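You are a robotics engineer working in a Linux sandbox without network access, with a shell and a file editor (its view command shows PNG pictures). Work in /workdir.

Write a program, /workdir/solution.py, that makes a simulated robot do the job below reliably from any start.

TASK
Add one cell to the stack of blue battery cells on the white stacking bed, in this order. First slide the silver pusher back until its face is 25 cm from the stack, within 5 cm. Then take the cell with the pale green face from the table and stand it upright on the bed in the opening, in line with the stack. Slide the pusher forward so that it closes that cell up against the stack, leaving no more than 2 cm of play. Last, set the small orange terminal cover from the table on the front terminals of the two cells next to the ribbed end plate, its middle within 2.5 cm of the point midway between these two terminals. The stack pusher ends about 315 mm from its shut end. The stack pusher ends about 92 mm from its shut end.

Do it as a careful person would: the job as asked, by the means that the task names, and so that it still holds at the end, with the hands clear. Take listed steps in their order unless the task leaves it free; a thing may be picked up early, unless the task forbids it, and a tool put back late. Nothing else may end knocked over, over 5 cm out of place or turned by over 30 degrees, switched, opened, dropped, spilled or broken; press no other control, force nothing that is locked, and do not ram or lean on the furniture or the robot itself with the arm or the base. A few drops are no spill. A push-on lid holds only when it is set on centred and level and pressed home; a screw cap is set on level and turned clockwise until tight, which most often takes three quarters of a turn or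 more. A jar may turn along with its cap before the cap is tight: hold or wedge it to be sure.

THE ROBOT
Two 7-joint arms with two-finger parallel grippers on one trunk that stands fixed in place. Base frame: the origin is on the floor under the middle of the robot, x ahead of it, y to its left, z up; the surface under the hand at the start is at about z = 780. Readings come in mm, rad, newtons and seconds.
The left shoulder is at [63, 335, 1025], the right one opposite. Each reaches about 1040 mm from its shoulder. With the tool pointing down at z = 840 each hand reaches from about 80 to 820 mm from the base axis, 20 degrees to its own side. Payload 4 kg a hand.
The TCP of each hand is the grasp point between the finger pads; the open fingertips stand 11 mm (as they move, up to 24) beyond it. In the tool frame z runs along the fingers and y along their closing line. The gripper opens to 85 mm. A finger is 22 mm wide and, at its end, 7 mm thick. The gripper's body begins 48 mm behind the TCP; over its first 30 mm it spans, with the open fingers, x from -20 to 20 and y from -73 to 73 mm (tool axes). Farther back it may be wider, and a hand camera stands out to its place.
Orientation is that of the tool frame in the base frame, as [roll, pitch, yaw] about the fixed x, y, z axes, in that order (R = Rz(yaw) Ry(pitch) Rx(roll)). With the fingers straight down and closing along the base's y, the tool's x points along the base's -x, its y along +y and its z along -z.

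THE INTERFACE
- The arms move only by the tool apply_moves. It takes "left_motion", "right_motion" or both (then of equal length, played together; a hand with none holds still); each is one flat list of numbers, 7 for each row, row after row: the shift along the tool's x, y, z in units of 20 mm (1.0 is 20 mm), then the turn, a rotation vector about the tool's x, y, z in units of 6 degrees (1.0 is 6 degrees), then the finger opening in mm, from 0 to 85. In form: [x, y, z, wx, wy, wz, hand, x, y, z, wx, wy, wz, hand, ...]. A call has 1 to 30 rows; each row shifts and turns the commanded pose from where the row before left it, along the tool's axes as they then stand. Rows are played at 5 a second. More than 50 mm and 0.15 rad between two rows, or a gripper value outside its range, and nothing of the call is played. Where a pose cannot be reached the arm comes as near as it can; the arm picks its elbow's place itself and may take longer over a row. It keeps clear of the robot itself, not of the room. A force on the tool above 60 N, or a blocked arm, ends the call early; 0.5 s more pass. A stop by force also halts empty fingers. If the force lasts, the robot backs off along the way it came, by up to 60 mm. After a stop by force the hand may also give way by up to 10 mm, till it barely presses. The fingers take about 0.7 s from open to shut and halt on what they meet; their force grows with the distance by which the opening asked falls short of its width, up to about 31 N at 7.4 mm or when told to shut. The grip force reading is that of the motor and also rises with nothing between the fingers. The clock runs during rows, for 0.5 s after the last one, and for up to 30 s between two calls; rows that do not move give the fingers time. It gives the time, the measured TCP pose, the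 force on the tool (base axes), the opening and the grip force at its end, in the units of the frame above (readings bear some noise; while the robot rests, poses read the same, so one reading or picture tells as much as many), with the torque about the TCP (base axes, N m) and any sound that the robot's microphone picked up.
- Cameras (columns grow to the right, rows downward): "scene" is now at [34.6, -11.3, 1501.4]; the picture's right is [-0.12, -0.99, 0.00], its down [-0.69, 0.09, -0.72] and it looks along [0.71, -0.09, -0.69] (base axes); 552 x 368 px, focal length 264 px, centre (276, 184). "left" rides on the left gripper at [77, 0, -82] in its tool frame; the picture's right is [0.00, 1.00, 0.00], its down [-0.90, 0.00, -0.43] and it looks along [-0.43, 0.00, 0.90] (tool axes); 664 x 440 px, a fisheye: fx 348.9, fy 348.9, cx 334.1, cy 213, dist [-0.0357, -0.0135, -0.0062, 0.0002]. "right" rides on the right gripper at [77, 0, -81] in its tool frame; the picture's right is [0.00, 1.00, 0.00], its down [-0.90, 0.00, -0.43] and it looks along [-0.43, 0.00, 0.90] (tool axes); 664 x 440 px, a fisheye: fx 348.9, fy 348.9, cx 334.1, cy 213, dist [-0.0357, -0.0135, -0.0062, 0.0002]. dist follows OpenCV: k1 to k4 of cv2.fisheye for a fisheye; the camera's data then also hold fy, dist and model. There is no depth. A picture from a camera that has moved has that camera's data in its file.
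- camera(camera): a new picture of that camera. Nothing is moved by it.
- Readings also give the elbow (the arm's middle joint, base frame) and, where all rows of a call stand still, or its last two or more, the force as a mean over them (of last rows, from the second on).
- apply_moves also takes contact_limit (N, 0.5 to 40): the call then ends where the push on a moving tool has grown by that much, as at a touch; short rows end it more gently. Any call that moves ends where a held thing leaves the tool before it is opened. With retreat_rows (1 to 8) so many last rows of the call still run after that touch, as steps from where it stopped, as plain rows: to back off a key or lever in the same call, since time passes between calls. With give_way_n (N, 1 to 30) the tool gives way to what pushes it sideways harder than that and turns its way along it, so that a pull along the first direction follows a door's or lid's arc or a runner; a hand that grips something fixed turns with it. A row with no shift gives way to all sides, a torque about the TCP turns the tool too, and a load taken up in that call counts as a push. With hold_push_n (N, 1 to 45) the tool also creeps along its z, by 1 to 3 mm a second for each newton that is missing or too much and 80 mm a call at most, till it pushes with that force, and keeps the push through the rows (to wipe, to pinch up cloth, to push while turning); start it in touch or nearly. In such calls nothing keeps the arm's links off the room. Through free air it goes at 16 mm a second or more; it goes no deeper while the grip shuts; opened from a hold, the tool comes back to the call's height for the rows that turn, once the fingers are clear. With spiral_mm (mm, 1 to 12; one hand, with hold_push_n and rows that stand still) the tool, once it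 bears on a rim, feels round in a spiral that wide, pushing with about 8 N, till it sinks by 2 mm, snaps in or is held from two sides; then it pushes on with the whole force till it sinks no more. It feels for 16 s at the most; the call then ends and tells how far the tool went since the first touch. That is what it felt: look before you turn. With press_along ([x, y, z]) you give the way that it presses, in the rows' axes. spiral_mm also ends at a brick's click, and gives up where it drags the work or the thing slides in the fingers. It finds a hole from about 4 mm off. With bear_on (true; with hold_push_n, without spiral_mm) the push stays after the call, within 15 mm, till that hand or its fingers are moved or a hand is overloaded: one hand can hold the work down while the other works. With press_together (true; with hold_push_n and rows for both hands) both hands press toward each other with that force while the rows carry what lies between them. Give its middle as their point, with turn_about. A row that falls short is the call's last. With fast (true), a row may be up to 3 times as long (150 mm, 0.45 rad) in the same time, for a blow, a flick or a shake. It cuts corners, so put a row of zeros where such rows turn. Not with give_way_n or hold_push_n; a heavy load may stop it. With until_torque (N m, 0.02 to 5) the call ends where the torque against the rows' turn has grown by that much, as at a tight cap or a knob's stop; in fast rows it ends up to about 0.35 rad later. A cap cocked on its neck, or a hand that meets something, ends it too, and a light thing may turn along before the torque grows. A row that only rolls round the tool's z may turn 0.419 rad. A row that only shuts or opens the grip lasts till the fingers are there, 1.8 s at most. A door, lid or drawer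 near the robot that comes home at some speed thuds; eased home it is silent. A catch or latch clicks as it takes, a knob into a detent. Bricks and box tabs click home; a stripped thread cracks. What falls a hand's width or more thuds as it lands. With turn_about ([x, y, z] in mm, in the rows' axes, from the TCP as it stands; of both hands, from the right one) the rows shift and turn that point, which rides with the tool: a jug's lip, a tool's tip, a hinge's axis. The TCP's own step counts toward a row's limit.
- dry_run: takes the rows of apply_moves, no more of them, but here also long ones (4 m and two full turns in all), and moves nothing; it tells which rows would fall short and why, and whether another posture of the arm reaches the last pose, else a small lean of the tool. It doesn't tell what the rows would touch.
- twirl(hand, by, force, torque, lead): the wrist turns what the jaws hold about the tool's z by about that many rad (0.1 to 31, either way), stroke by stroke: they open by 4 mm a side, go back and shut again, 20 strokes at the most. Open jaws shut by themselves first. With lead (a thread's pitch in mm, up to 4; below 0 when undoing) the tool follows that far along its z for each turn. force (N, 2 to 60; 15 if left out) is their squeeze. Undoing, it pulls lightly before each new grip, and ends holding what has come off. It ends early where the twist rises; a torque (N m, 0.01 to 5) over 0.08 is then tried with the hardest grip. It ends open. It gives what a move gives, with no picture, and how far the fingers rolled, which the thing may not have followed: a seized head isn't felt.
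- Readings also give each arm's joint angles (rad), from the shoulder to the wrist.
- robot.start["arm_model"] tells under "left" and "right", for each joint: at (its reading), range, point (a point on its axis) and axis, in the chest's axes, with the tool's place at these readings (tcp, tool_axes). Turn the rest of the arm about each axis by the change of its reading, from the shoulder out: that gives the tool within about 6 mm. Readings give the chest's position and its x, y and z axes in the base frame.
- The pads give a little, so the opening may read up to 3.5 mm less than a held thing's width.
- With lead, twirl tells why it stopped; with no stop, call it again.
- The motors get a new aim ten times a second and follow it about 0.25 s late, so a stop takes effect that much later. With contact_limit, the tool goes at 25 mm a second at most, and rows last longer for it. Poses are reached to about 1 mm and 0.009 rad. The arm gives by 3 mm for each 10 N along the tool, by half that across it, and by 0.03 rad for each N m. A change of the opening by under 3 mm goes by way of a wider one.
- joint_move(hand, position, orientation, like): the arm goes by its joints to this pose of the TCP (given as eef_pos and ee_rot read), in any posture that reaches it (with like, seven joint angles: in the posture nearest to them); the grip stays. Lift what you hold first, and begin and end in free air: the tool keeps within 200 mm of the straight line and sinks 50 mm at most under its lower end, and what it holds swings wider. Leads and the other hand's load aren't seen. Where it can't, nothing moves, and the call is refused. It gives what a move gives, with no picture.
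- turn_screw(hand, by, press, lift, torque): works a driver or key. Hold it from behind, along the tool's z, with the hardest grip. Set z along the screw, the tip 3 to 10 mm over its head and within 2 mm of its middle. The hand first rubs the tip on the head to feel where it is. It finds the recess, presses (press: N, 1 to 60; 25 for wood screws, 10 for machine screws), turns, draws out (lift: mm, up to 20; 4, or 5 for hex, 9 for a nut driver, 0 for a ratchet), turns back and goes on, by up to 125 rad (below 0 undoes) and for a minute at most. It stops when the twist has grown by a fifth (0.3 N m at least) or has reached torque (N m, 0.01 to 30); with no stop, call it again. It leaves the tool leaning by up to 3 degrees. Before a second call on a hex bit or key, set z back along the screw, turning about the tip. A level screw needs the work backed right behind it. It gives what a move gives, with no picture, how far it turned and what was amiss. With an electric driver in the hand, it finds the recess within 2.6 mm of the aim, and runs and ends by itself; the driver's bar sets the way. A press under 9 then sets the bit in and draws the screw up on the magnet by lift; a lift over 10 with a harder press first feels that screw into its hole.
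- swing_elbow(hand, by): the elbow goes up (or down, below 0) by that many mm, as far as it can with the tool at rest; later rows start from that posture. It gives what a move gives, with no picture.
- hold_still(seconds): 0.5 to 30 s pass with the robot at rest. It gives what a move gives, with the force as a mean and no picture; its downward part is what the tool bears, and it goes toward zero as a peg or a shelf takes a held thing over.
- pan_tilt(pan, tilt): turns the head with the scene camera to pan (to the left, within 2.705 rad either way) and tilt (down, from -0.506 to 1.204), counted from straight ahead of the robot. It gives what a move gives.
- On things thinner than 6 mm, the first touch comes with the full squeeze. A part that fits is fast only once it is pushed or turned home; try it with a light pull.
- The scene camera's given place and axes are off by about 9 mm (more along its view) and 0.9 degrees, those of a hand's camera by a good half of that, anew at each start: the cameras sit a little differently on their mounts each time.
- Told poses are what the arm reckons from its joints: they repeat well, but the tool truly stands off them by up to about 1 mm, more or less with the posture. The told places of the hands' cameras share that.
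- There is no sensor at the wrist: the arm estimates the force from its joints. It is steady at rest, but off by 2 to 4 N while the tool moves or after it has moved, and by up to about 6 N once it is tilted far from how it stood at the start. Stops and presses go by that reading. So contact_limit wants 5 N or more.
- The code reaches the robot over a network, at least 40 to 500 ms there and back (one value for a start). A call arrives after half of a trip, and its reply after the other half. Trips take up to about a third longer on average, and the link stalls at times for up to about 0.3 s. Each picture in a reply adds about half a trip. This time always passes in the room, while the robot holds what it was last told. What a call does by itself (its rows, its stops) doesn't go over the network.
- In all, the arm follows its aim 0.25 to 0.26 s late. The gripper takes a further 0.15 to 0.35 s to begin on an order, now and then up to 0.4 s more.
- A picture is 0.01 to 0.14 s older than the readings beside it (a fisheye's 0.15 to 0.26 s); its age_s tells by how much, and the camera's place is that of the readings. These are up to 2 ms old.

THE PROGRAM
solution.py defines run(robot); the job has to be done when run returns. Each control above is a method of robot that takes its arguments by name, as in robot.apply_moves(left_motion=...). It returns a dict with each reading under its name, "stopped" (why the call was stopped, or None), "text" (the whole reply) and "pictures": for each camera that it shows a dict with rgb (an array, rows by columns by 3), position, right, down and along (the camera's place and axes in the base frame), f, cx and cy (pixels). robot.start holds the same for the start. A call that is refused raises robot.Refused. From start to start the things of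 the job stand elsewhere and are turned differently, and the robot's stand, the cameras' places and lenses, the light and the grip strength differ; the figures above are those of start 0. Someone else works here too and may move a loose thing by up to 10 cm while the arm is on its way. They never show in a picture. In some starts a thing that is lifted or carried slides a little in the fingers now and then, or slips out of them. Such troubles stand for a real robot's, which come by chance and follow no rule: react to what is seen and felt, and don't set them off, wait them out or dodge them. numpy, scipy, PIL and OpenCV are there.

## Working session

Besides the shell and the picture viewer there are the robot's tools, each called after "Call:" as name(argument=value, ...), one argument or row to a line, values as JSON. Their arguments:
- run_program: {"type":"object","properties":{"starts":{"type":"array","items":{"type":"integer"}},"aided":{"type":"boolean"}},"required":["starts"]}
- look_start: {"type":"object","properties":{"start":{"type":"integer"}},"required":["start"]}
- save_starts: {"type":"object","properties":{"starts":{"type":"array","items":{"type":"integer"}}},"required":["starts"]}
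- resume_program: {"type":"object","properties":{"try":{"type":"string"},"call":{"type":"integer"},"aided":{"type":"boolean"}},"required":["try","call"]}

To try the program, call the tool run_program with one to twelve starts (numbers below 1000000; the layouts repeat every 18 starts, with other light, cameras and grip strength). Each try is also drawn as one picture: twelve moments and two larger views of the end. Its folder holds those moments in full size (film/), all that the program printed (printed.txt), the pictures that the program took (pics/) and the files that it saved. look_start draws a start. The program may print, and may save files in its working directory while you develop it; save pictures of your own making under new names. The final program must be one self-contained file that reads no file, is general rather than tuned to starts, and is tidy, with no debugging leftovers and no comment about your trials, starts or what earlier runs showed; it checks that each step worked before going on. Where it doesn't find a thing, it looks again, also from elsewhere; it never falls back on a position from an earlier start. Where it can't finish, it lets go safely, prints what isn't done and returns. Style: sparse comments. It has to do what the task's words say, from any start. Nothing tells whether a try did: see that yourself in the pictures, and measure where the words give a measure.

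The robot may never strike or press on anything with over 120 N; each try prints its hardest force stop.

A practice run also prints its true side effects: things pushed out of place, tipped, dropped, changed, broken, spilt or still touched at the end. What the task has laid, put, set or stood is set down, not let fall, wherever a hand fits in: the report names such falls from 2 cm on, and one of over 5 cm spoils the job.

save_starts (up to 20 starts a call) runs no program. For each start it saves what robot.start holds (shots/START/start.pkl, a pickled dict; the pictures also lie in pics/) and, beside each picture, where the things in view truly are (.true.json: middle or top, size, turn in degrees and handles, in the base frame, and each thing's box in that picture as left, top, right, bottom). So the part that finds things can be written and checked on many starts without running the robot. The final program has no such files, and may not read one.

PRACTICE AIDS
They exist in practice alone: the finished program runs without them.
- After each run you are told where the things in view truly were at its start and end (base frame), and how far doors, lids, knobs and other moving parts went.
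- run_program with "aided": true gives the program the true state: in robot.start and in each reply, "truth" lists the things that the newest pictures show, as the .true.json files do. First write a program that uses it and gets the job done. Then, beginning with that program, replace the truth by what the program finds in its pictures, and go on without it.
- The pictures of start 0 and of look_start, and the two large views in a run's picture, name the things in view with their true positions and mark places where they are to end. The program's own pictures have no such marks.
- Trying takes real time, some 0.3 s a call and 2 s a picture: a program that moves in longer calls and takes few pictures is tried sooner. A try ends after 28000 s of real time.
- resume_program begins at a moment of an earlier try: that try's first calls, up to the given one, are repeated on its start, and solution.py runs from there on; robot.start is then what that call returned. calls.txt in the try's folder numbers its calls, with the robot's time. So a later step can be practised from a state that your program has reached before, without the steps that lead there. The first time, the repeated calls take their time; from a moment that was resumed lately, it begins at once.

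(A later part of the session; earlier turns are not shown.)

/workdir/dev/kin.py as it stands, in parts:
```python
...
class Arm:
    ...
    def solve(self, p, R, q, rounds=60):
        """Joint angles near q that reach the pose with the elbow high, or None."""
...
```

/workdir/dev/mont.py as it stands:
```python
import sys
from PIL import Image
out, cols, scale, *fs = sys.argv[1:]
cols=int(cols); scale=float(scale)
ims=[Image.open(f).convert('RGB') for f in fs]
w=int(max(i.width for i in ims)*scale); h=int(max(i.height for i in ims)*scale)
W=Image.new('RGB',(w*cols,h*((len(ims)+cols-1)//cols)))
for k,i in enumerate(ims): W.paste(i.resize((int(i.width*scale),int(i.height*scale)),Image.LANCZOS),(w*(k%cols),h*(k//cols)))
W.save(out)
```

Call:
run_program(
  starts=[0],
  aided=true,
)

```text
start 0: the program ran to its end; ended at 68 s after 26 calls; force stops 0; side effects: none; picture: runs/003_start0/film.png
truly, at the start (base frame, mm): stack pusher middle [738.0, 81.0, 899.0], slid to -80.0 (shut 90.0, open -500.0); green-faced battery cell middle [414.0, 89.0, 827.0], turned 109.0 degrees; stacking bed middle [891.0, 307.0, 872.0], turned -90.0 degrees; terminal cover middle [431.0, -199.0, 786.0], turned 94.0 degrees; first two front terminals top [776.0, -221.0, 973.0], turned -90.0 degrees; bolt middle [452.0, -350.0, 789.0], turned -90.0 degrees
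truly, at the end (base frame, mm): stack pusher middle [738.0, 81.0, 899.0], slid to -80.0 (shut 90.0, open -500.0); green-faced battery cell middle [414.0, 89.0, 827.0], turned 109.0 degrees; stacking bed middle [891.0, 307.0, 872.0], turned -90.0 degrees; terminal cover middle [431.0, -199.0, 786.0], turned 94.0 degrees; first two front terminals top [776.0, -221.0, 973.0], turned -90.0 degrees; battery cell middle [900.0, -126.0, 922.0], turned 180.0 degrees; battery cell middle [900.0, -153.0, 922.0], turned 180.0 degrees; battery cell middle [901.0, -180.0, 922.0], turned 180.0 degrees; battery cell middle [900.0, -123.0, 831.0], turned -90.0 degrees; battery cell middle [900.0, -207.0, 922.0], turned 0.0 degrees; battery cell middle [901.0, -235.0, 926.0], turned 0.0 degrees; hold-down clamp middle [900.0, -283.0, 1026.0], slid to -0.0 (shut 0.0, open 10.0); bolt middle [452.0, -350.0, 789.0], turned -90.0 degrees; ribbed end plate middle [901.0, -264.0, 914.0], turned -90.0 degrees; pusher back button middle [510.0, -580.0, 832.0], slid to -0.0 (shut 0.0, open 5.0); stack press button middle [510.0, -635.0, 832.0], slid to -0.0 (shut 0.0, open 5.0)
truly, parts that move: stack pusher slides from 90 (shut) to -500 (open) mm: -80 at the start, -80 to -80 on the way, -80 at the end; hold-down clamp slides from 0 (shut) to 10 (open) mm: -0 at the start, -0 to -0 on the way, -0 at the end; pusher back button slides from 0 (shut) to 5 (open) mm: -0 at the start, -0 to -0 on the way, -0 at the end; stack press button slides from 0 (shut) to 5 (open) mm: -0 at the start, -0 to -0 on the way, -0 at the end
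left [400, 400, 1150] [400.1, 399.6, 1149.9] [ 0.15 -0.19  0.34  1.74 -0.01  1.23  0.2 ] [0.122, -0.187, 0.325, 1.742, -0.014, 1.236, 0.211] 7.6 None
right [500, -250, 1150] [499.9, -250.0, 1150.1] [ 0.5   0.06  0.29  1.52  0.06  1.22 -0.22] [0.379, 0.068, 0.162, 1.515, 0.065, 1.223, -0.229] 16.6 None
right [700, -180, 1120] [699.7, -179.9, 1119.0] [ 0.32  0.48  0.04  1.13  0.14  1.04 -0.33] [0.328, 0.482, 0.051, 1.121, 0.143, 1.045, -0.332] 18.5 None
right [800, -180, 1080] [800.0, -179.8, 1079.7] [ 0.33  0.64  0.12  1.08  0.13  0.75 -0.32] [0.328, 0.637, 0.122, 1.079, 0.133, 0.756, -0.318] 20.2 None
right [880, -150, 1060] [880.0, -149.4, 1060.3] [ 0.41  0.8   0.27  0.97  0.08  0.54 -0.36] [0.415, 0.805, 0.274, 0.963, 0.087, 0.553, -0.37] 21.8 None
right [880, -50, 1060] [880.4, -50.1, 1058.8] [ 0.56  0.88  0.28  0.89  0.35  0.54 -0.71] [0.567, 0.88, 0.284, 0.888, 0.351, 0.539, -0.709] 23.7 None
right [800, -50, 1060] [799.9, -49.8, 1059.7] [ 0.62  0.74  0.28  1.03  0.22  0.69 -0.6 ] [0.611, 0.742, 0.265, 1.021, 0.244, 0.698, -0.609] 25.3 None
right [720, -80, 1040] [720.3, -80.0, 1039.7] [-0.15  0.68 -0.31  1.45 -1.13  0.72  1.8 ] [-0.173, 0.691, -0.353, 1.449, -1.098, 0.695, 1.777] 33.1 None
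right [640, -40, 1030] [640.0, -39.8, 1029.8] [-0.1   0.69 -0.37  1.34 -0.73  0.96  1.62] [-0.105, 0.689, -0.375, 1.337, -0.731, 0.96, 1.614] 35.2 None
right [620, -30, 950] [619.8, -29.4, 949.9] [ 0.85  0.84 -0.02  2.04 -0.91 -1.24  0.22] [0.855, 0.833, -0.009, 2.046, -0.913, -1.23, 0.216] 43.1 None
right go [ 560 -100 1100] -> [ 558.7 -101.1 1100. ] rot err 0 F [-0.4, 2.0, 1.5] q [0.859, 0.326, -0.002, 2.267, -1.018, -1.059, 0.468] w 85.2 t 44.7
right [400, -350, 1150] [400.0, -350.4, 1150.0] [ 0.23 -0.2   0.24  1.76  0.05  1.23  0.01] [0.223, -0.202, 0.239, 1.758, 0.04, 1.234, 0.017] 52.2 None
left [700, 220, 1030] [700.2, 219.9, 1030.2] [-0.4   0.78 -0.28  1.3  -0.96  1.14  1.89] [-0.405, 0.775, -0.288, 1.295, -0.949, 1.133, 1.878] 57.8 None
left [680, 90, 1060] [680.0, 90.2, 1060.3] [ 0.54  0.53  0.12  1.23  0.2   0.92 -0.54] [0.553, 0.532, 0.141, 1.229, 0.187, 0.915, -0.529] 66.0 None
left [800, 60, 1080] [799.9, 60.4, 1079.8] [ 0.59  0.72  0.26  1.    0.22  0.73 -0.57] [0.59, 0.719, 0.258, 0.997, 0.216, 0.738, -0.567] 67.7 None
```

```bash
cd /workdir; ls runs/003_start0/pics | grep png | tr '\n' ' '; P=runs/003_start0/pics; F=($(ls $P/*right.png | tail -n +2)); python3 dev/mont.py pics/a.png 2 1.3 ${F[@]:0:4};  python3 dev/mont.py pics/b.png 2 1.3 ${F[@]:5:3} $(ls $P/*left.png | sed -n 2p)
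```

```text
000_left.png 000_right.png 000_scene.png 006_right.png 008_right.png 011_right.png 013_right.png 015_right.png 018_right.png 020_right.png 023_right.png 029_left.png 032_left.png 034_left.png 
```

View /workdir/pics/a.png

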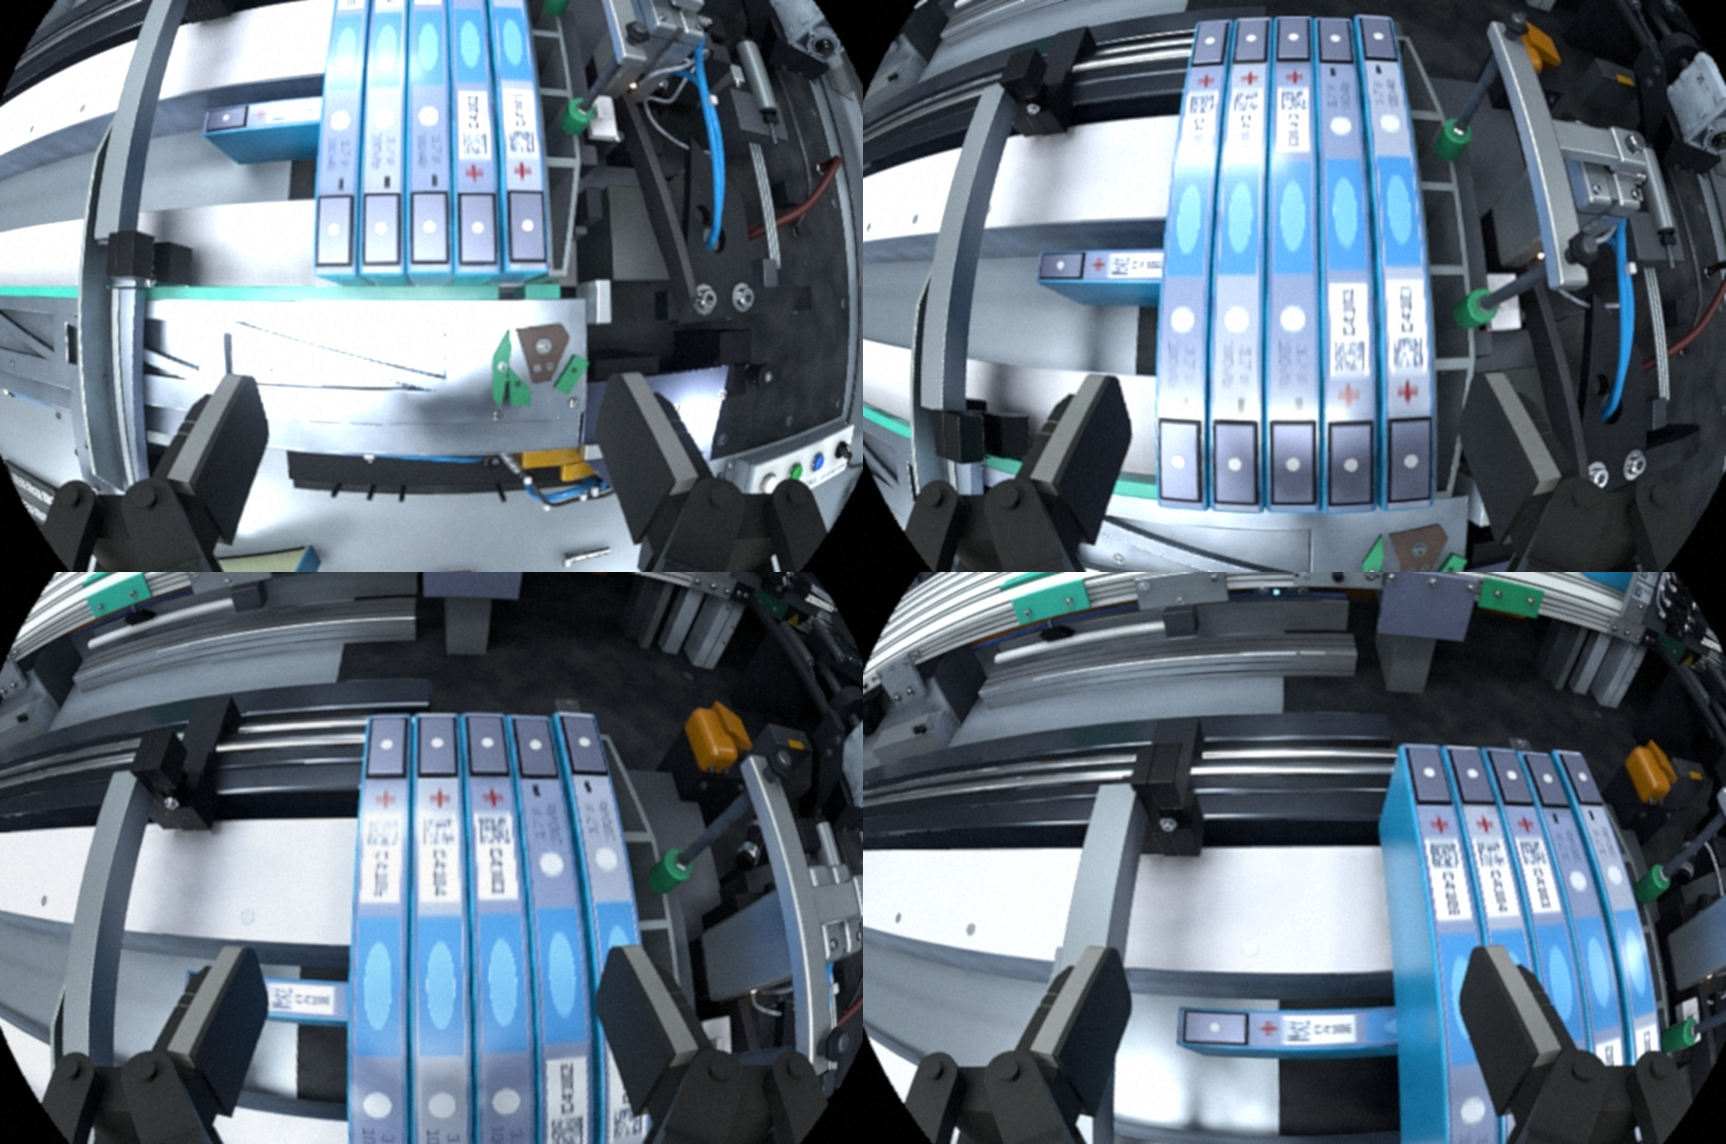

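View /workdir/pics/b.png

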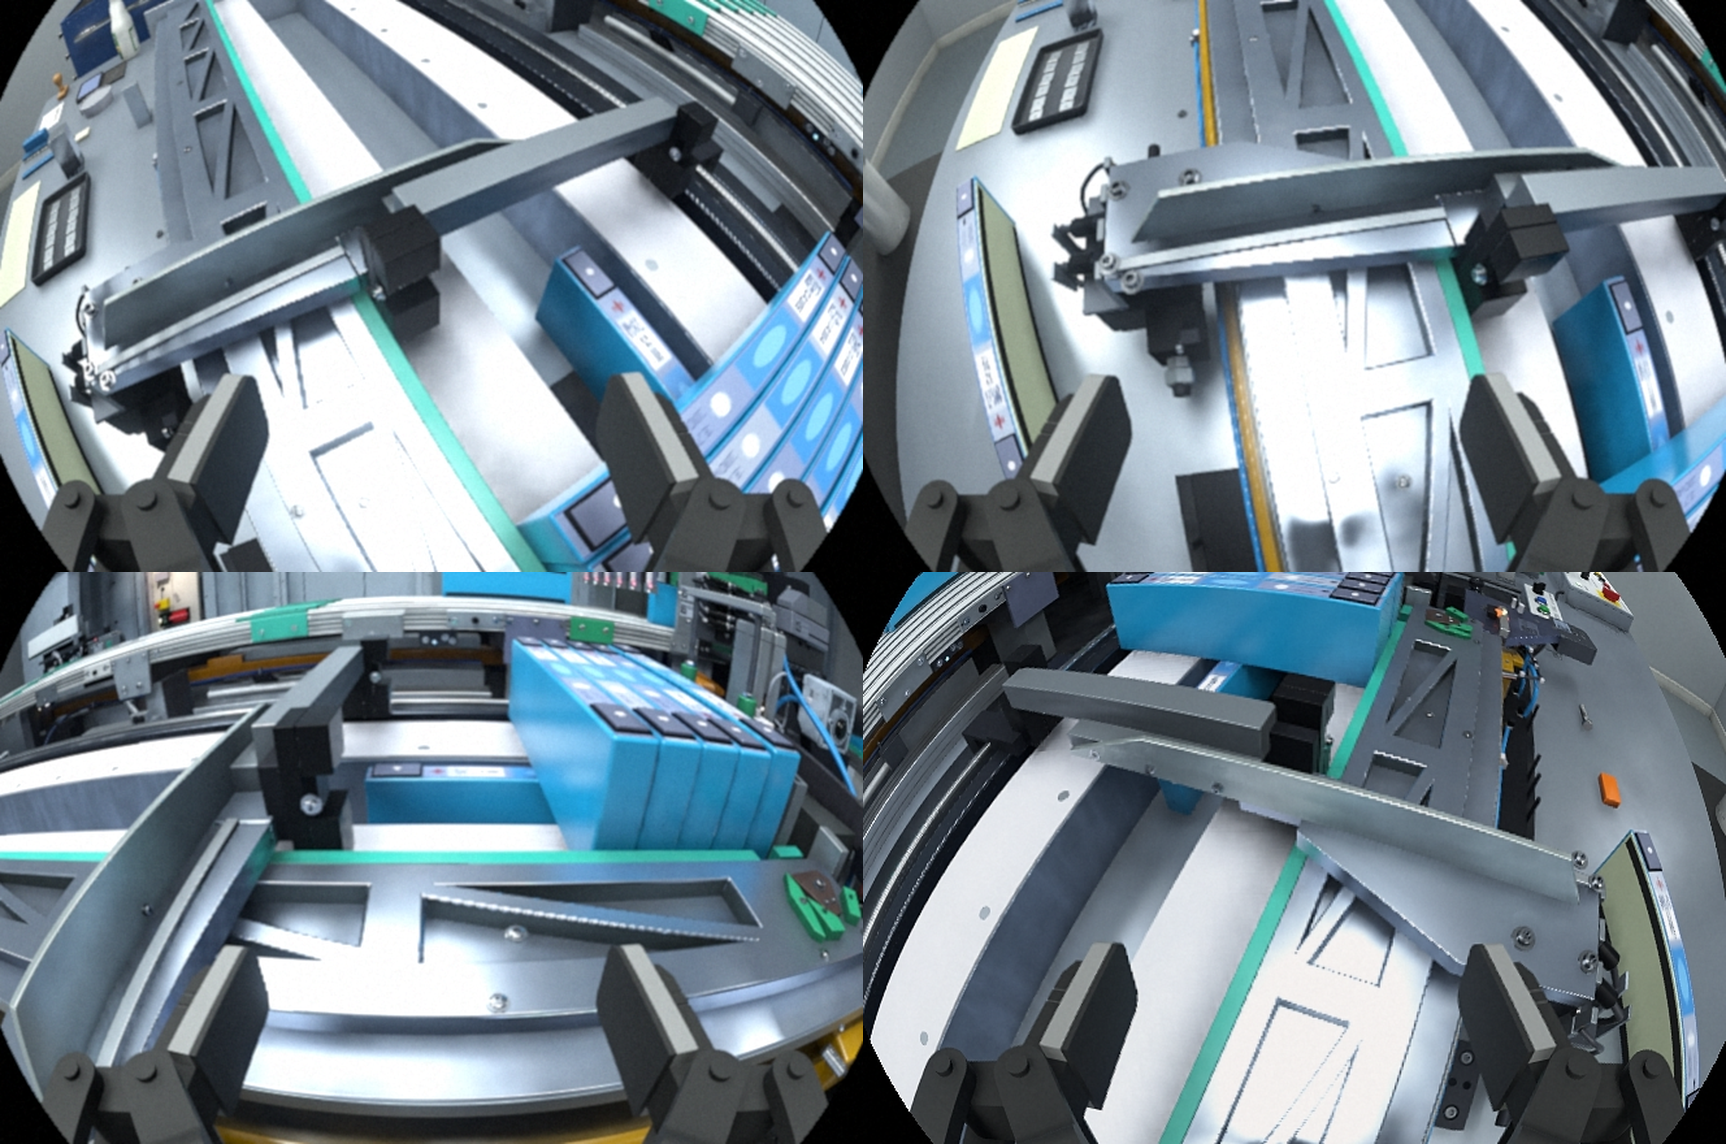

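```bash
cd /workdir/dev; cat > cam.py <<'E'
import json, numpy as np, cv2
from PIL import Image, ImageDraw

def load(path):
    d=json.load(open(path[:-4]+'.json'))
    d={k:(np.array(v) if isinstance(v,list) else v) for k,v in d.items()}
    d['rgb']=np.array(Image.open(path).convert('RGB'))
    return d

class View:
    def __init__(s,pic):
        s.rgb=pic['rgb']; s.p=np.array(pic['position'],float)
        s.R=np.array([pic['right'],pic['down'],pic['along']],float)
        s.f=np.array([pic['f'],pic.get('fy',pic['f'])]); s.c=np.array([pic['cx'],pic['cy']])
        s.k=pic['dist'] if pic.get('model')=='fisheye' else None
    def project(s,P):
        v=(np.asarray(P,float)-s.p)@s.R.T
        if s.k is None: return v[...,:2]/v[...,2:]*s.f+s.c
        r=np.hypot(v[...,0],v[...,1])+1e-9; t=np.arctan2(r,v[...,2]); k=s.k;t2=t*t
        td=t*(1+t2*(k[0]+t2*(k[1]+t2*(k[2]+t2*k[3]))))
        return v[...,:2]*(td/r)[...,None]*s.f+s.c
    def ray(s,uv):
        m=(np.asarray(uv,float)-s.c)/s.f
        if s.k is None: v=np.concatenate([m,np.ones(m.shape[:-1]+(1,))],-1)
        else:
            td=np.hypot(m[...,0],m[...,1])+1e-9;t=td.copy();k=s.k
            for _ in range(12):
                t2=t*t;t=td/(1+t2*(k[0]+t2*(k[1]+t2*(k[2]+t2*k[3]))))
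            v=np.concatenate([m*(np.sin(t)/td)[...,None],np.cos(t)[...,None]],-1)
        v=v@s.R
        return v/np.linalg.norm(v,axis=-1,keepdims=True)
    def on(s,uv,z,ax=2):
        d=s.ray(uv); return s.p+d*((z-s.p[ax])/d[...,ax])[...,None]
def tri(obs):
    A=np.zeros((3,3));b=np.zeros(3)
    for v,uv in obs:
        d=v.ray(np.array(uv,float));M=np.eye(3)-np.outer(d,d);A+=M;b+=M@v.p
    P=np.linalg.solve(A,b)
    return P.round(1),[np.round(v.project(P)-uv,1).tolist() for v,uv in obs]
def ortho(v,o,a,b,na,nb):
    j,i=np.meshgrid(np.arange(na),np.arange(nb))
    P=np.array(o,float)+j[...,None]*np.array(a,float)+i[...,None]*np.array(b,float)
    uv=v.project(P).astype(np.float32)
    return cv2.remap(v.rgb,uv[...,0],uv[...,1],cv2.INTER_CUBIC)
def plane(v,ax,val,ra,rb,res=0.4,gamma=0.7):
    """rectified view on plane axis=val, with mm ticks. ax=2: cols -y, rows -x; ax=1: cols x, rows -z; ax=0: cols -y rows -z"""
    na=int(abs(ra[1]-ra[0])/res);nb=int(abs(rb[1]-rb[0])/res)
    ia,ib={2:(1,0),1:(0,2),0:(1,2)}[ax]
    o=np.zeros(3);o[ax]=val;o[ia]=ra[0];o[ib]=rb[0]
    a=np.zeros(3);a[ia]=res*np.sign(ra[1]-ra[0]);b=np.zeros(3);b[ib]=res*np.sign(rb[1]-rb[0])
    im=ortho(v,o,a,b,na,nb); im=(255*(im/255.)**gamma).astype(np.uint8)
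    I=Image.fromarray(im);D=ImageDraw.Draw(I)
    for t in range(int(np.ceil(min(ra)/20))*20,int(max(ra))+1,20):
        x=abs(t-ra[0])/res;D.text((x+2,0),str(t),fill=(255,255,0))
        for u in range(int(np.ceil(min(rb)/20))*20,int(max(rb))+1,20):
            y=abs(u-rb[0])/res;D.line((x-2,y,x+2,y),fill=(255,0,0));D.line((x,y-2,x,y+2),fill=(255,0,0))
    for u in range(int(np.ceil(min(rb)/20))*20,int(max(rb))+1,20):
        D.text((0,abs(u-rb[0])/res),str(u),fill=(255,255,0))
    return I
def tile(ims,cols,out):
    w=max(i.width for i in ims);h=max(i.height for i in ims)
    W=Image.new('RGB',(w*cols,h*((len(ims)+cols-1)//cols)))
    for k,i in enumerate(ims): W.paste(i,(w*(k%cols),h*(k//cols)))
    W.save(out)
E
cat > t2.py <<'E'
from cam import *
P='../runs/003_start0/pics/'
V={n:View(load(P+n+'.png')) for n in '006_right 008_right 011_right 013_right 015_right 018_right 020_right 023_right 029_left 032_left 034_left'.split()}
tile([plane(V['018_right'],1,87,(540,1080),(1000,860),0.4),plane(V['020_right'],1,87,(540,1080),(1000,860),0.4),plane(V['029_left'],1,91,(540,1080),(1000,860),0.4)],1,'../pics/a.png')
s=1.3
print('green strip')
for z in (880,890,900,910):
    print(z,V['023_right'].on(np.array([400,851-572])/s,z).round(1),V['023_right'].on(np.array([400,865-572])/s,z).round(1),V['006_right'].on(np.array([250,286])/s,z).round(1),V['006_right'].on(np.array([250,298])/s,z).round(1))
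print('dot',tri([(V['006_right'],np.array([335,230])/s),(V['008_right'],np.array([1178-863,462])/s),(V['023_right'],np.array([620,715-572])/s)]))
print('dot rear',tri([(V['011_right'],np.array([388,744-572])/s),(V['008_right'],np.array([1210-863,41])/s),(V['013_right'],np.array([1430-863,772-572])/s)]))
E
python3 t2.py
```

```text
green strip
880 [773.6  -7.5 880. ] [759.8  -8.4 880. ] [745.  -29.3 880. ] [735.2 -29.5 880. ]
890 [759.8  -8.8 890. ] [746.9  -9.7 890. ] [744.5 -33.6 890. ] [734.9 -33.8 890. ]
900 [746.  -10.2 900. ] [734. -11. 900.] [743.9 -37.9 900. ] [734.7 -38.1 900. ]
910 [732.2 -11.5 910. ] [721.  -12.2 910. ] [743.4 -42.2 910. ] [734.4 -42.4 910. ]
dot (array([ 769.9, -123. ,  973.1]), [[1.0, 3.3], [2.8, -1.3], [-3.6, -2.7]])
dot rear (array([1015. , -123.7,  980.1]), [[-1.4, 0.1], [0.7, 1.2], [0.6, -1.6]])
```

View /workdir/pics/a.png

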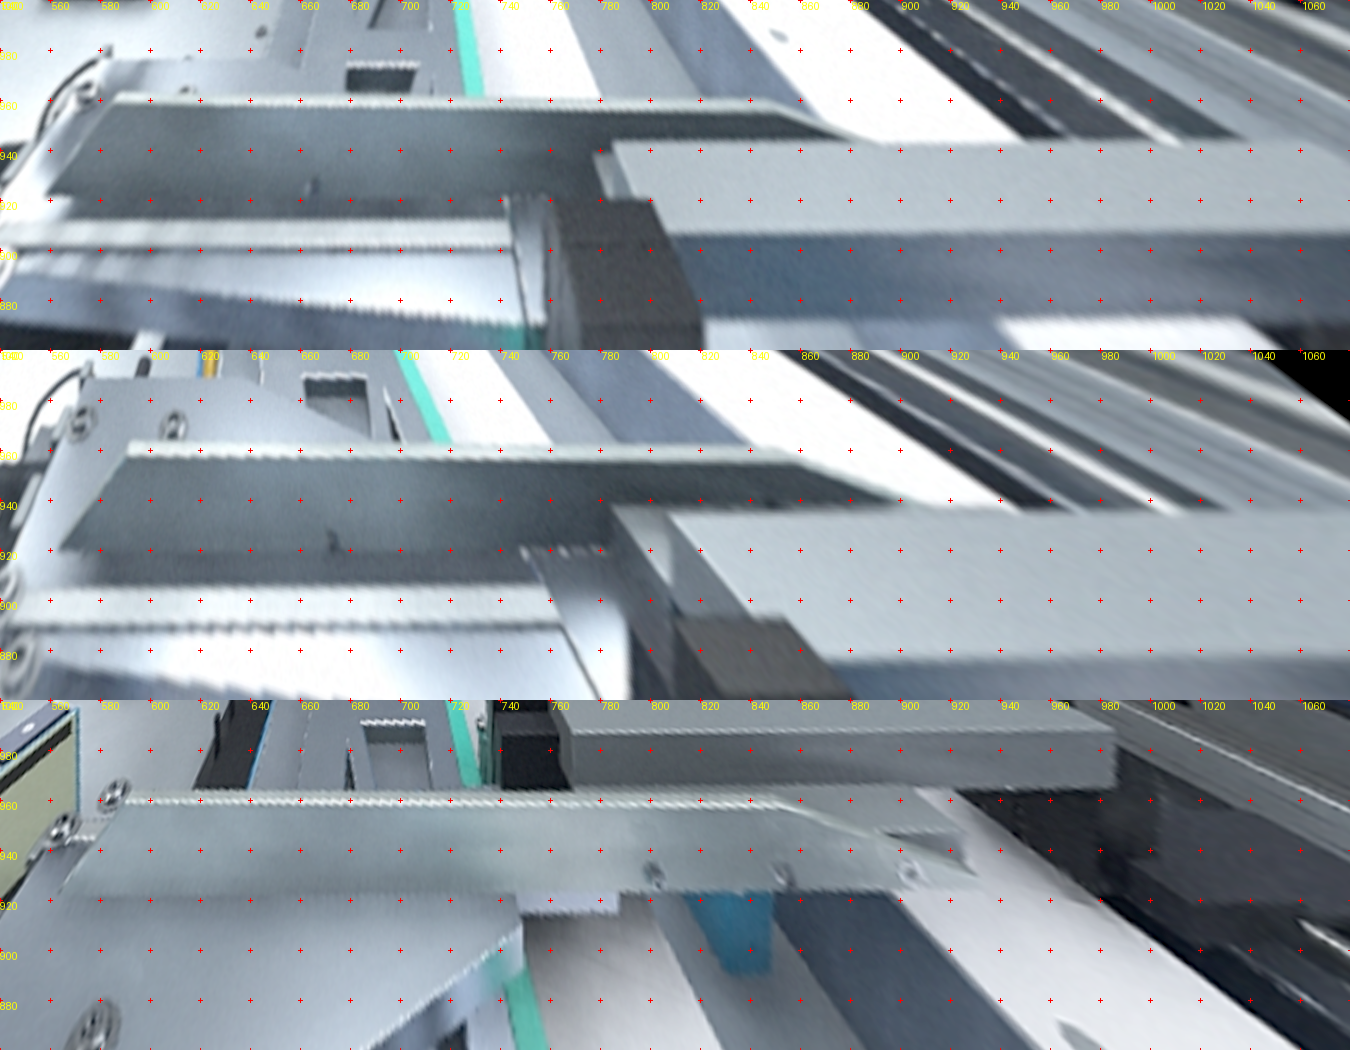

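```bash
cd /workdir/dev; cat > t3.py <<'E'
from cam import *
P='../runs/003_start0/pics/'
V={n:View(load(P+n+'.png')) for n in '006_right 008_right 011_right 013_right 015_right 018_right 020_right 023_right 029_left 032_left 034_left'.split()}
tile([plane(V['008_right'],2,972,(-100,-320),(1070,730),0.35,1),plane(V['034_left'],2,965,(120,-160),(1070,730),0.35,1)],2,'../pics/a.png')
s=1.3
print('clamp bar near end',tri([(V['006_right'],np.array([617,78])/s),(V['008_right'],np.array([1572-863,282])/s)]))
print('green roller',tri([(V['006_right'],np.array([581,103])/s),(V['008_right'],np.array([1478-863,298])/s)]))
print('knob',tri([(V['006_right'],np.array([641,18])/s),(V['008_right'],np.array([1585-863,243])/s)]))
E
python3 t3.py
```

```text
clamp bar near end (array([ 835.6, -270.1, 1055.7]), [[8.2, -6.1], [-11.4, 8.6]])
green roller (array([ 848.1, -267.3,  989.8]), [[-1.0, 0.3], [1.3, -0.4]])
knob (array([ 844.8, -265.1, 1085.9]), [[-2.3, 1.2], [3.4, -1.8]])
```

View /workdir/pics/a.png

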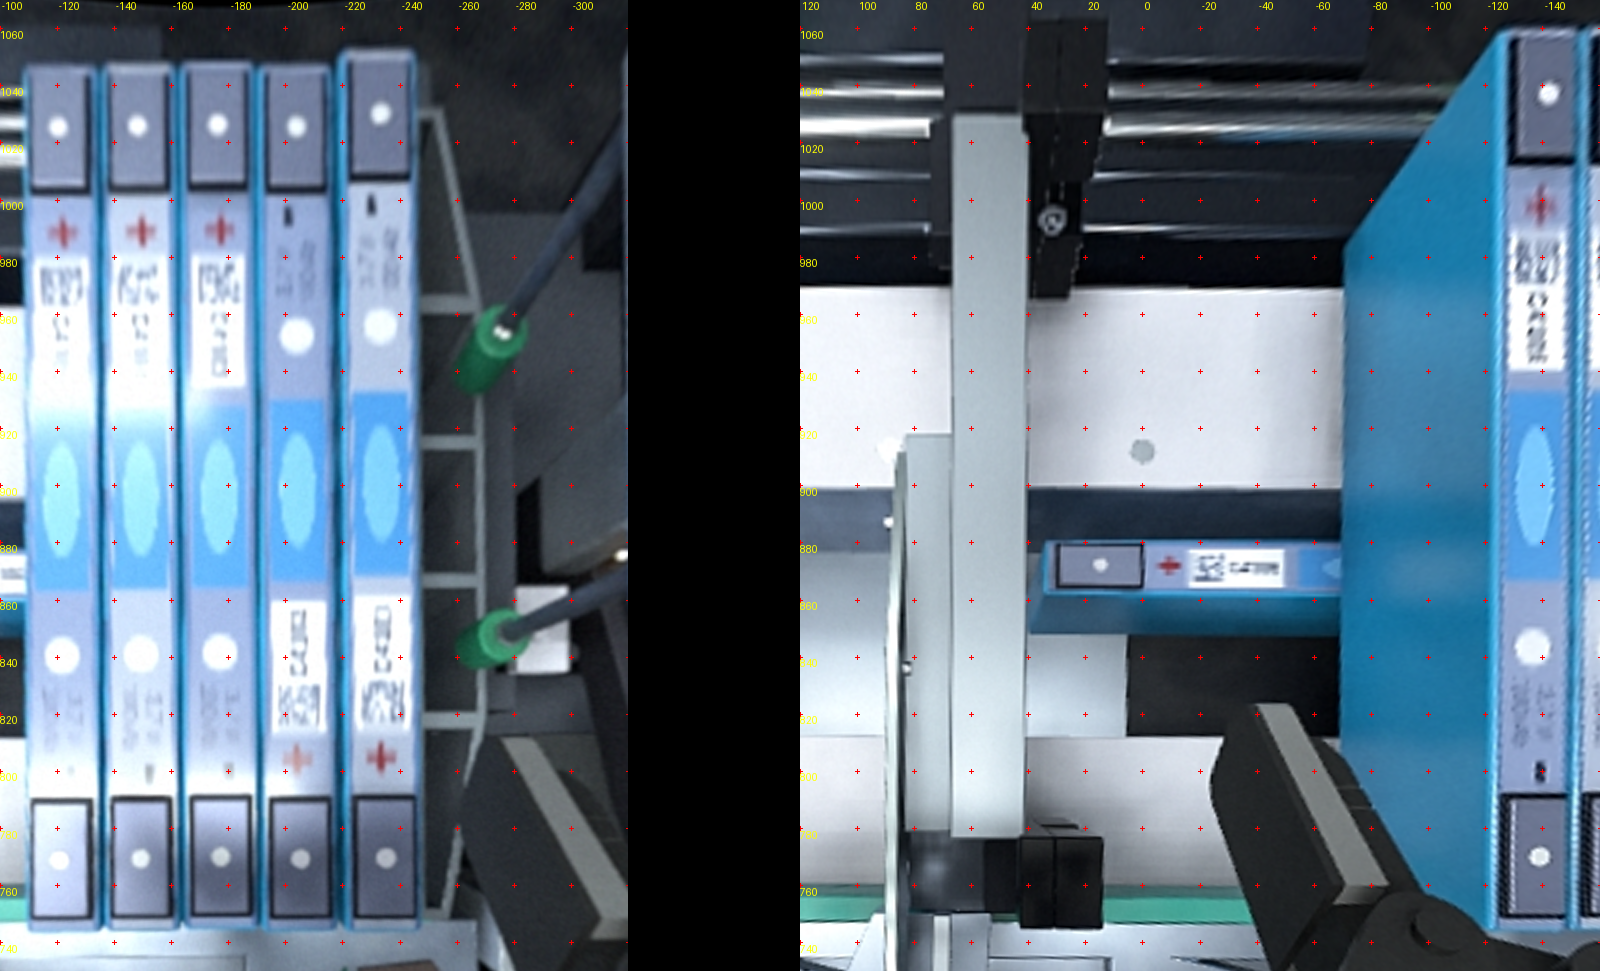

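```bash
cd /workdir/dev; cat > vis.py <<'E'
import cv2
import numpy as np
from scipy.optimize import least_squares
from scipy.spatial.transform import Rotation as Rot

TERMINAL_SPAN = 250.0


class View:
    """One picture and its camera; mount corrects the camera's pose (shift, turn, in its own axes)."""

    def __init__(self, pic, mount=None):
        self.pic, self.rgb = pic, pic["rgb"]
        self.p = np.array(pic["position"], float)
        self.R = np.array([pic["right"], pic["down"], pic["along"]], float)
        if mount is not None:
            self.p = self.p + mount[:3] @ self.R
            self.R = Rot.from_rotvec(mount[3:]).as_matrix() @ self.R
        self.f = np.array([pic["f"], pic.get("fy", pic["f"])])
        self.c = np.array([pic["cx"], pic["cy"]])
        self.k = pic["dist"] if pic.get("model") == "fisheye" else None

    def bend(self, t):
        return 1 + t ** 2 * (self.k[0] + t ** 2 * (self.k[1] + t ** 2 * (self.k[2] + t ** 2 * self.k[3])))

    def project(self, points):
        v = (np.asarray(points, float) - self.p) @ self.R.T
        if self.k is None:
            return v[..., :2] / np.maximum(v[..., 2:], 1) * self.f + self.c
        r = np.hypot(v[..., 0], v[..., 1]) + 1e-9
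        t = np.minimum(np.arctan2(r, v[..., 2]), 1.4)
        return v[..., :2] * (t * self.bend(t) / r)[..., None] * self.f + self.c

    def ray(self, uv):
        m = (np.asarray(uv, float) - self.c) / self.f
        r = np.hypot(m[..., :1], m[..., 1:]) + 1e-9
        t = np.arctan(r)
        if self.k is not None:
            for _ in range(10):
                t = r / self.bend(t)
        return np.concatenate([m * np.sin(t) / r, np.cos(t)], -1) @ self.R

    def at_height(self, uv, z):
        d = self.ray(uv)
        return self.p + d * (z - self.p[2]) / np.minimum(d[..., 2:], -1e-3)

    def flatten(self, grid):
        uv = self.project(grid).astype(np.float32)
        return cv2.remap(self.rgb, uv[..., 0], uv[..., 1], cv2.INTER_LINEAR)


def axes(yaw):
    return Rot.from_euler("z", yaw, degrees=True).as_matrix().T


def level_grid(centre, yaw, along, across, step=1.0):
    """Points of a level patch; rows run along the yaw, columns to its left."""
    a, b, _ = axes(yaw)
    i, j = np.arange(-along, along + step / 2, step), np.arange(-across, across + step / 2, step)
    return np.asarray(centre, float) + i[:, None, None] * a + j[None, :, None] * b


def terminal_pattern():
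    u, v = np.meshgrid(np.arange(-92, 93) / 4, np.arange(-48, 49) / 4, indexing="ij")
    shade = np.full(u.shape, 0.6, np.float32)
    shade[(abs(u) < 21) & (abs(v) < 10.7)] = 0.0
    shade[(abs(u) < 19) & (abs(v) < 8.7)] = 0.45
    shade[np.hypot(u, v) < 3.3] = 1.0
    return cv2.GaussianBlur(shade, (0, 0), 3)[::4, ::4]


def band_pass(image):
    return image - cv2.GaussianBlur(image, (0, 0), 5)


def terminal_score(view, grid):
    grey = band_pass(view.flatten(grid).max(2).astype(np.float32))
    pattern = band_pass(terminal_pattern())
    a, b = np.array(pattern.shape) // 2
    return np.pad(cv2.matchTemplate(grey, pattern, cv2.TM_CCOEFF_NORMED), ((a, a), (b, b)))


def find_terminals(view, grid, least=0.45):
    """Pixels and scores of the terminals in a level patch with 1 mm steps."""
    score = terminal_score(view, grid)
    found = []
    for i, j in np.argwhere((score > least) & (score == cv2.dilate(score, np.ones((31, 19))))):
        (a, s, b), (c, _, d) = score[i - 1:i + 2, j], score[i, j - 1:j + 2]
        p = grid[i, j] + (grid[1, 0] - grid[0, 0]) * (b - a) / (2 * (2 * s - a - b) + 1e-9) \
            + (grid[0, 1] - grid[0, 0]) * (d - c) / (2 * (2 * s - c - d) + 1e-9)
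        found.append((p, s))
    return found
E
cat > t4.py <<'E'
from cam import load,tile
from vis import *
from PIL import Image,ImageDraw
import time
np.set_printoptions(precision=1,suppress=True,linewidth=200)
P='../runs/003_start0/pics/'
V={n:View(load(P+n+'.png')) for n in '006_right 008_right 011_right 013_right 015_right 018_right 020_right 023_right 029_left 032_left 034_left'.split()}
g=level_grid([900,-150,970],0,220,250)
for n,v in V.items():
    t=time.time();f=find_terminals(v,g,0.35)
    print(n,round(time.time()-t,2),' '.join('(%.1f %.1f %.2f)'%(p[0],p[1],s) for p,s in sorted(f,key=lambda x:-x[1])[:13]))
E
python3 t4.py
```

```text
006_right 0.05 (775.1 -233.4 0.54) (773.1 -120.9 0.50) (719.0 32.6 0.48) (773.6 -204.1 0.48) (773.7 -149.0 0.48) (774.3 -176.6 0.45) (833.9 -180.2 0.44) (813.6 -208.5 0.43) (832.8 -125.8 0.42) (889.8 -256.1 0.42) (911.2 -99.9 0.42) (814.5 -180.2 0.42) (913.7 -171.0 0.41)
008_right 0.03 (1025.0 -148.3 0.62) (1025.9 -176.0 0.61) (1029.4 -232.8 0.60) (769.9 -205.1 0.60) (770.5 -177.2 0.59) (1024.9 -203.4 0.58) (810.8 35.9 0.55) (840.5 35.8 0.55) (1024.5 -120.5 0.54) (770.0 -149.1 0.53) (939.8 35.4 0.49) (920.7 35.4 0.48) (809.1 -125.8 0.47)
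011_right 0.02 (703.3 -387.9 1.00) (711.0 -363.0 1.00) (718.9 47.1 1.00) (728.9 23.1 1.00) (731.1 -315.1 1.00) (731.1 19.2 1.00) (749.0 -269.2 1.00) (750.0 -29.7 1.00) (757.0 -52.5 1.00) (759.0 -236.0 1.00) (774.0 -159.0 1.00) (737.0 -300.1 0.99) (710.2 69.8 0.98)
013_right 0.02 (764.0 -151.1 1.00) (767.1 44.2 1.00) (793.9 -382.9 1.00) (811.2 -378.0 1.00) (818.2 -378.0 1.00) (710.9 -278.0 0.97) (762.0 61.1 0.94) (718.0 -262.0 0.94) (834.9 -382.0 0.92) (703.8 -295.2 0.91) (730.0 -238.4 0.91) (773.0 25.1 0.91) (756.0 -176.1 0.91)
015_right 0.02 (1021.8 -125.0 0.59) (1022.2 -152.6 0.58) (768.0 -126.9 0.56) (1023.0 -180.0 0.56) (1022.2 -207.1 0.49) (769.9 -243.0 0.49) (769.6 -210.8 0.47) (1027.1 -238.6 0.46) (828.8 -51.7 0.46) (829.0 -81.6 0.45) (843.2 -129.9 0.45) (1058.8 -51.1 0.44) (841.6 -185.0 0.43)
018_right 0.02 (729.5 -201.8 1.00) (739.0 -211.9 1.00) (765.0 -243.0 1.00) (780.3 -262.9 1.00) (791.2 -276.9 1.00) (794.0 -279.9 1.00) (802.0 -296.1 1.00) (805.2 -299.7 1.00) (815.0 -314.9 1.00) (837.0 -351.0 1.00) (853.0 -373.0 1.00) (930.4 -371.8 1.00) (988.0 -275.0 1.00)
020_right 0.02 (741.9 -189.0 1.00) (775.8 -209.9 1.00) (783.3 -214.0 1.00) (808.1 -231.9 1.00) (808.9 -232.9 1.00) (821.9 -242.9 1.00) (841.1 -259.1 0.99) (757.8 -199.0 0.94) (707.8 -166.0 0.91) (951.8 -283.7 0.89) (951.8 -174.0 0.51) (779.8 -85.7 0.45) (999.6 74.9 0.44)
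023_right 0.02 (707.0 -377.0 0.87) (768.8 -125.1 0.44) (1032.6 -4.7 0.41) (769.5 -152.8 0.40) (803.2 27.9 0.40) (843.2 27.1 0.39) (867.0 26.8 0.39) (805.6 -96.2 0.38) (994.7 -4.3 0.38) (824.7 -127.6 0.37) (803.5 9.7 0.36) (1017.3 -85.0 0.35)
029_left 0.02 (906.2 -220.0 1.00) (724.9 -328.0 0.99) (861.8 -222.6 0.97) (777.0 -275.0 0.87) (801.0 -259.0 0.58) (890.2 84.0 0.55) (800.1 84.7 0.53) (849.9 84.1 0.52) (758.0 -293.9 0.51) (777.1 -173.3 0.44) (935.0 35.1 0.44) (919.2 -133.1 0.43) (776.7 -144.4 0.43)
032_left 0.03 (737.0 -266.9 1.00) (844.0 -332.0 1.00) (862.0 -348.0 1.00) (892.1 -368.9 1.00) (896.0 -372.2 1.00) (1071.9 -332.1 1.00) (1085.9 -353.1 1.00) (1090.1 -357.0 1.00) (1096.0 -326.0 1.00) (807.1 -306.0 0.99) (774.1 -286.0 0.95) (909.1 -382.1 0.86) (1051.8 -283.9 0.84)
034_left 0.02 (724.0 -326.0 1.00) (735.9 -321.0 1.00) (747.1 -319.0 1.00) (770.4 -316.0 1.00) (771.6 -316.0 1.00) (786.9 -320.0 1.00) (798.0 -324.0 1.00) (834.8 -337.8 1.00) (836.0 -339.7 1.00) (880.9 -366.9 1.00) (889.9 -373.0 1.00) (898.0 -378.0 1.00) (900.8 -379.9 1.00)
```

```bash
cd /workdir/dev; python3 - <<'E'
s=open('vis.py').read()
a=s.index('def terminal_pattern'); b=s.index('def find_terminals')
s=s[:a]+'''def correlate(image, pattern, noise=3.0):
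    pattern = pattern - pattern.mean()
    size = pattern.shape[::-1]
    spread = cv2.blur(image * image, size) - cv2.blur(image, size) ** 2
    return cv2.filter2D(image, -1, pattern / pattern.std() / pattern.size) / np.sqrt(np.maximum(spread, 0) + noise ** 2)


def terminal_score(view, grid):
    """How much each point of a level patch looks like a terminal: a white dot on a plain, dark-edged pad."""
    grey = view.flatten(grid).astype(np.float32).mean(2)
    u, v = np.mgrid[-14:15, -6:7]
    dot = correlate(grey, np.clip((4.3 - np.hypot(u, v)) / 2, 0, 1).astype(np.float32))
    light = cv2.GaussianBlur(grey, (0, 0), 1)
    ends = cv2.erode(cv2.blur(grey, (11, 1)), np.ones((9, 1)))
    sides = cv2.erode(cv2.blur(grey, (1, 21)), np.ones((1, 5)))
    rim = np.max([np.roll(ends, 20, 0), np.roll(ends, -20, 0), np.roll(sides, 10, 1), np.roll(sides, -10, 1)], 0)
    return dot * np.clip(3 * (1 - rim / (light + 1)), 0, 1)


'''+s[b:]
s=s.replace("np.argwhere((score > least) & (score == cv2.dilate(score, np.ones((31, 19))))):","np.argwhere(((score > least) & (score == cv2.dilate(score, np.ones((31, 19)))))[1:-1, 1:-1]) + 1:")
open('vis.py','w').write(s)
E
python3 t4.py
```

```text
006_right 0.04 (775.7 -234.3 0.92) (878.3 -317.6 0.84) (774.1 -204.5 0.74) (836.0 -351.7 0.69) (914.1 -258.4 0.67) (865.4 -256.5 0.66) (816.1 -258.1 0.65) (944.9 -383.5 0.63) (879.4 -389.8 0.61) (742.1 13.8 0.60) (969.8 84.5 0.60) (774.7 -176.7 0.59) (944.8 -355.1 0.57)
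008_right 0.03 (1027.8 -203.9 0.98) (1028.1 -147.7 0.97) (1028.6 -176.0 0.96) (1027.6 -119.7 0.95) (1032.5 -233.5 0.95) (769.4 -235.5 0.90) (1077.1 -354.4 0.75) (954.6 -276.3 0.74) (870.1 -44.9 0.73) (769.1 -148.6 0.71) (985.9 9.9 0.69) (1018.0 -21.3 0.68) (698.6 -292.9 0.67)
011_right 0.03 (1027.6 -237.2 0.97) (1023.8 -206.6 0.96) (1024.5 -178.9 0.96) (1023.9 -150.6 0.96) (1023.1 -122.3 0.94) (1102.3 -341.9 0.77) (956.7 -342.2 0.75) (1027.1 -18.8 0.74) (990.4 8.7 0.73) (1041.1 17.4 0.72) (916.9 -258.5 0.67) (776.8 48.7 0.66) (836.9 -121.2 0.63)
013_right 0.03 (1022.1 -126.3 0.98) (1023.2 -182.3 0.97) (1022.7 -154.4 0.96) (1022.6 -210.1 0.96) (1026.8 -242.7 0.95) (985.2 20.3 0.81) (1095.9 -293.6 0.77) (792.3 -234.1 0.76) (834.0 -264.2 0.72) (835.1 -298.8 0.70) (854.5 -341.4 0.67) (1022.7 9.2 0.63) (826.3 47.8 0.63)
015_right 0.03 (1025.0 -125.9 0.98) (769.0 -246.7 0.97) (768.6 -213.7 0.96) (1025.4 -154.0 0.96) (1026.1 -181.7 0.96) (1025.2 -209.3 0.95) (1030.6 -241.9 0.94) (978.1 20.7 0.81) (965.7 -341.9 0.78) (841.7 -342.9 0.75) (1067.6 -293.9 0.73) (949.7 -323.6 0.70) (984.2 -290.8 0.70)
018_right 0.03 (1035.8 -132.2 0.93) (1037.0 -160.9 0.92) (821.9 -224.0 0.73) (969.5 -16.7 0.70) (1060.9 -97.9 0.70) (963.9 5.2 0.69) (936.1 89.8 0.67) (1060.6 -85.7 0.67) (939.9 -93.9 0.63) (1061.1 -112.4 0.63) (936.7 75.1 0.63) (971.2 -103.0 0.62) (970.0 -49.0 0.62)
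020_right 0.03 (915.5 90.2 0.66) (754.9 -86.0 0.65) (918.1 -45.0 0.64) (949.0 -6.0 0.63) (916.1 75.4 0.63) (813.5 -20.1 0.60) (918.4 -24.2 0.59) (946.1 94.8 0.58) (954.1 12.2 0.56) (785.3 -150.0 0.54) (735.3 -80.0 0.49) (854.0 -133.4 0.47) (1079.6 91.5 0.40)
023_right 0.03 (778.8 -186.8 0.85) (777.1 -129.0 0.83) (778.5 -215.3 0.83) (777.7 -157.8 0.80) (792.5 -256.9 0.74) (708.9 45.3 0.59) (1022.1 -151.9 0.58) (855.1 -303.9 0.58) (785.0 -22.5 0.55) (1020.9 -179.1 0.54) (784.1 81.8 0.53) (785.2 -37.5 0.53) (743.2 -146.4 0.52)
029_left 0.03 (777.9 -141.0 0.94) (778.2 -169.8 0.88) (778.7 -198.6 0.86) (1039.3 -143.0 0.85) (963.5 31.2 0.67) (847.1 -133.1 0.65) (1049.3 98.9 0.65) (1049.5 75.5 0.64) (963.5 8.9 0.61) (963.7 -7.9 0.60) (715.8 -255.0 0.59) (699.3 -136.6 0.58) (752.3 -165.2 0.55)
032_left 0.03 (778.1 -165.8 0.97) (777.8 -137.4 0.96) (777.7 -222.7 0.96) (778.6 -194.4 0.94) (848.7 -188.4 0.62) (847.8 -132.5 0.61) (843.6 25.8 0.59) (870.9 97.0 0.59) (966.0 -255.3 0.54) (848.4 -161.9 0.54) (703.0 -186.4 0.53) (752.4 -166.9 0.49) (939.6 -301.9 0.49)
034_left 0.03 (1032.1 -223.1 0.97) (1032.6 -166.2 0.97) (771.1 -162.6 0.97) (770.9 -134.4 0.96) (1033.1 -194.7 0.96) (1037.0 -258.0 0.96) (1032.1 -137.5 0.96) (770.6 -219.1 0.96) (770.6 -253.3 0.95) (771.5 -190.8 0.95) (717.5 -197.8 0.78) (1091.6 -270.2 0.76) (994.4 -282.8 0.75)
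```

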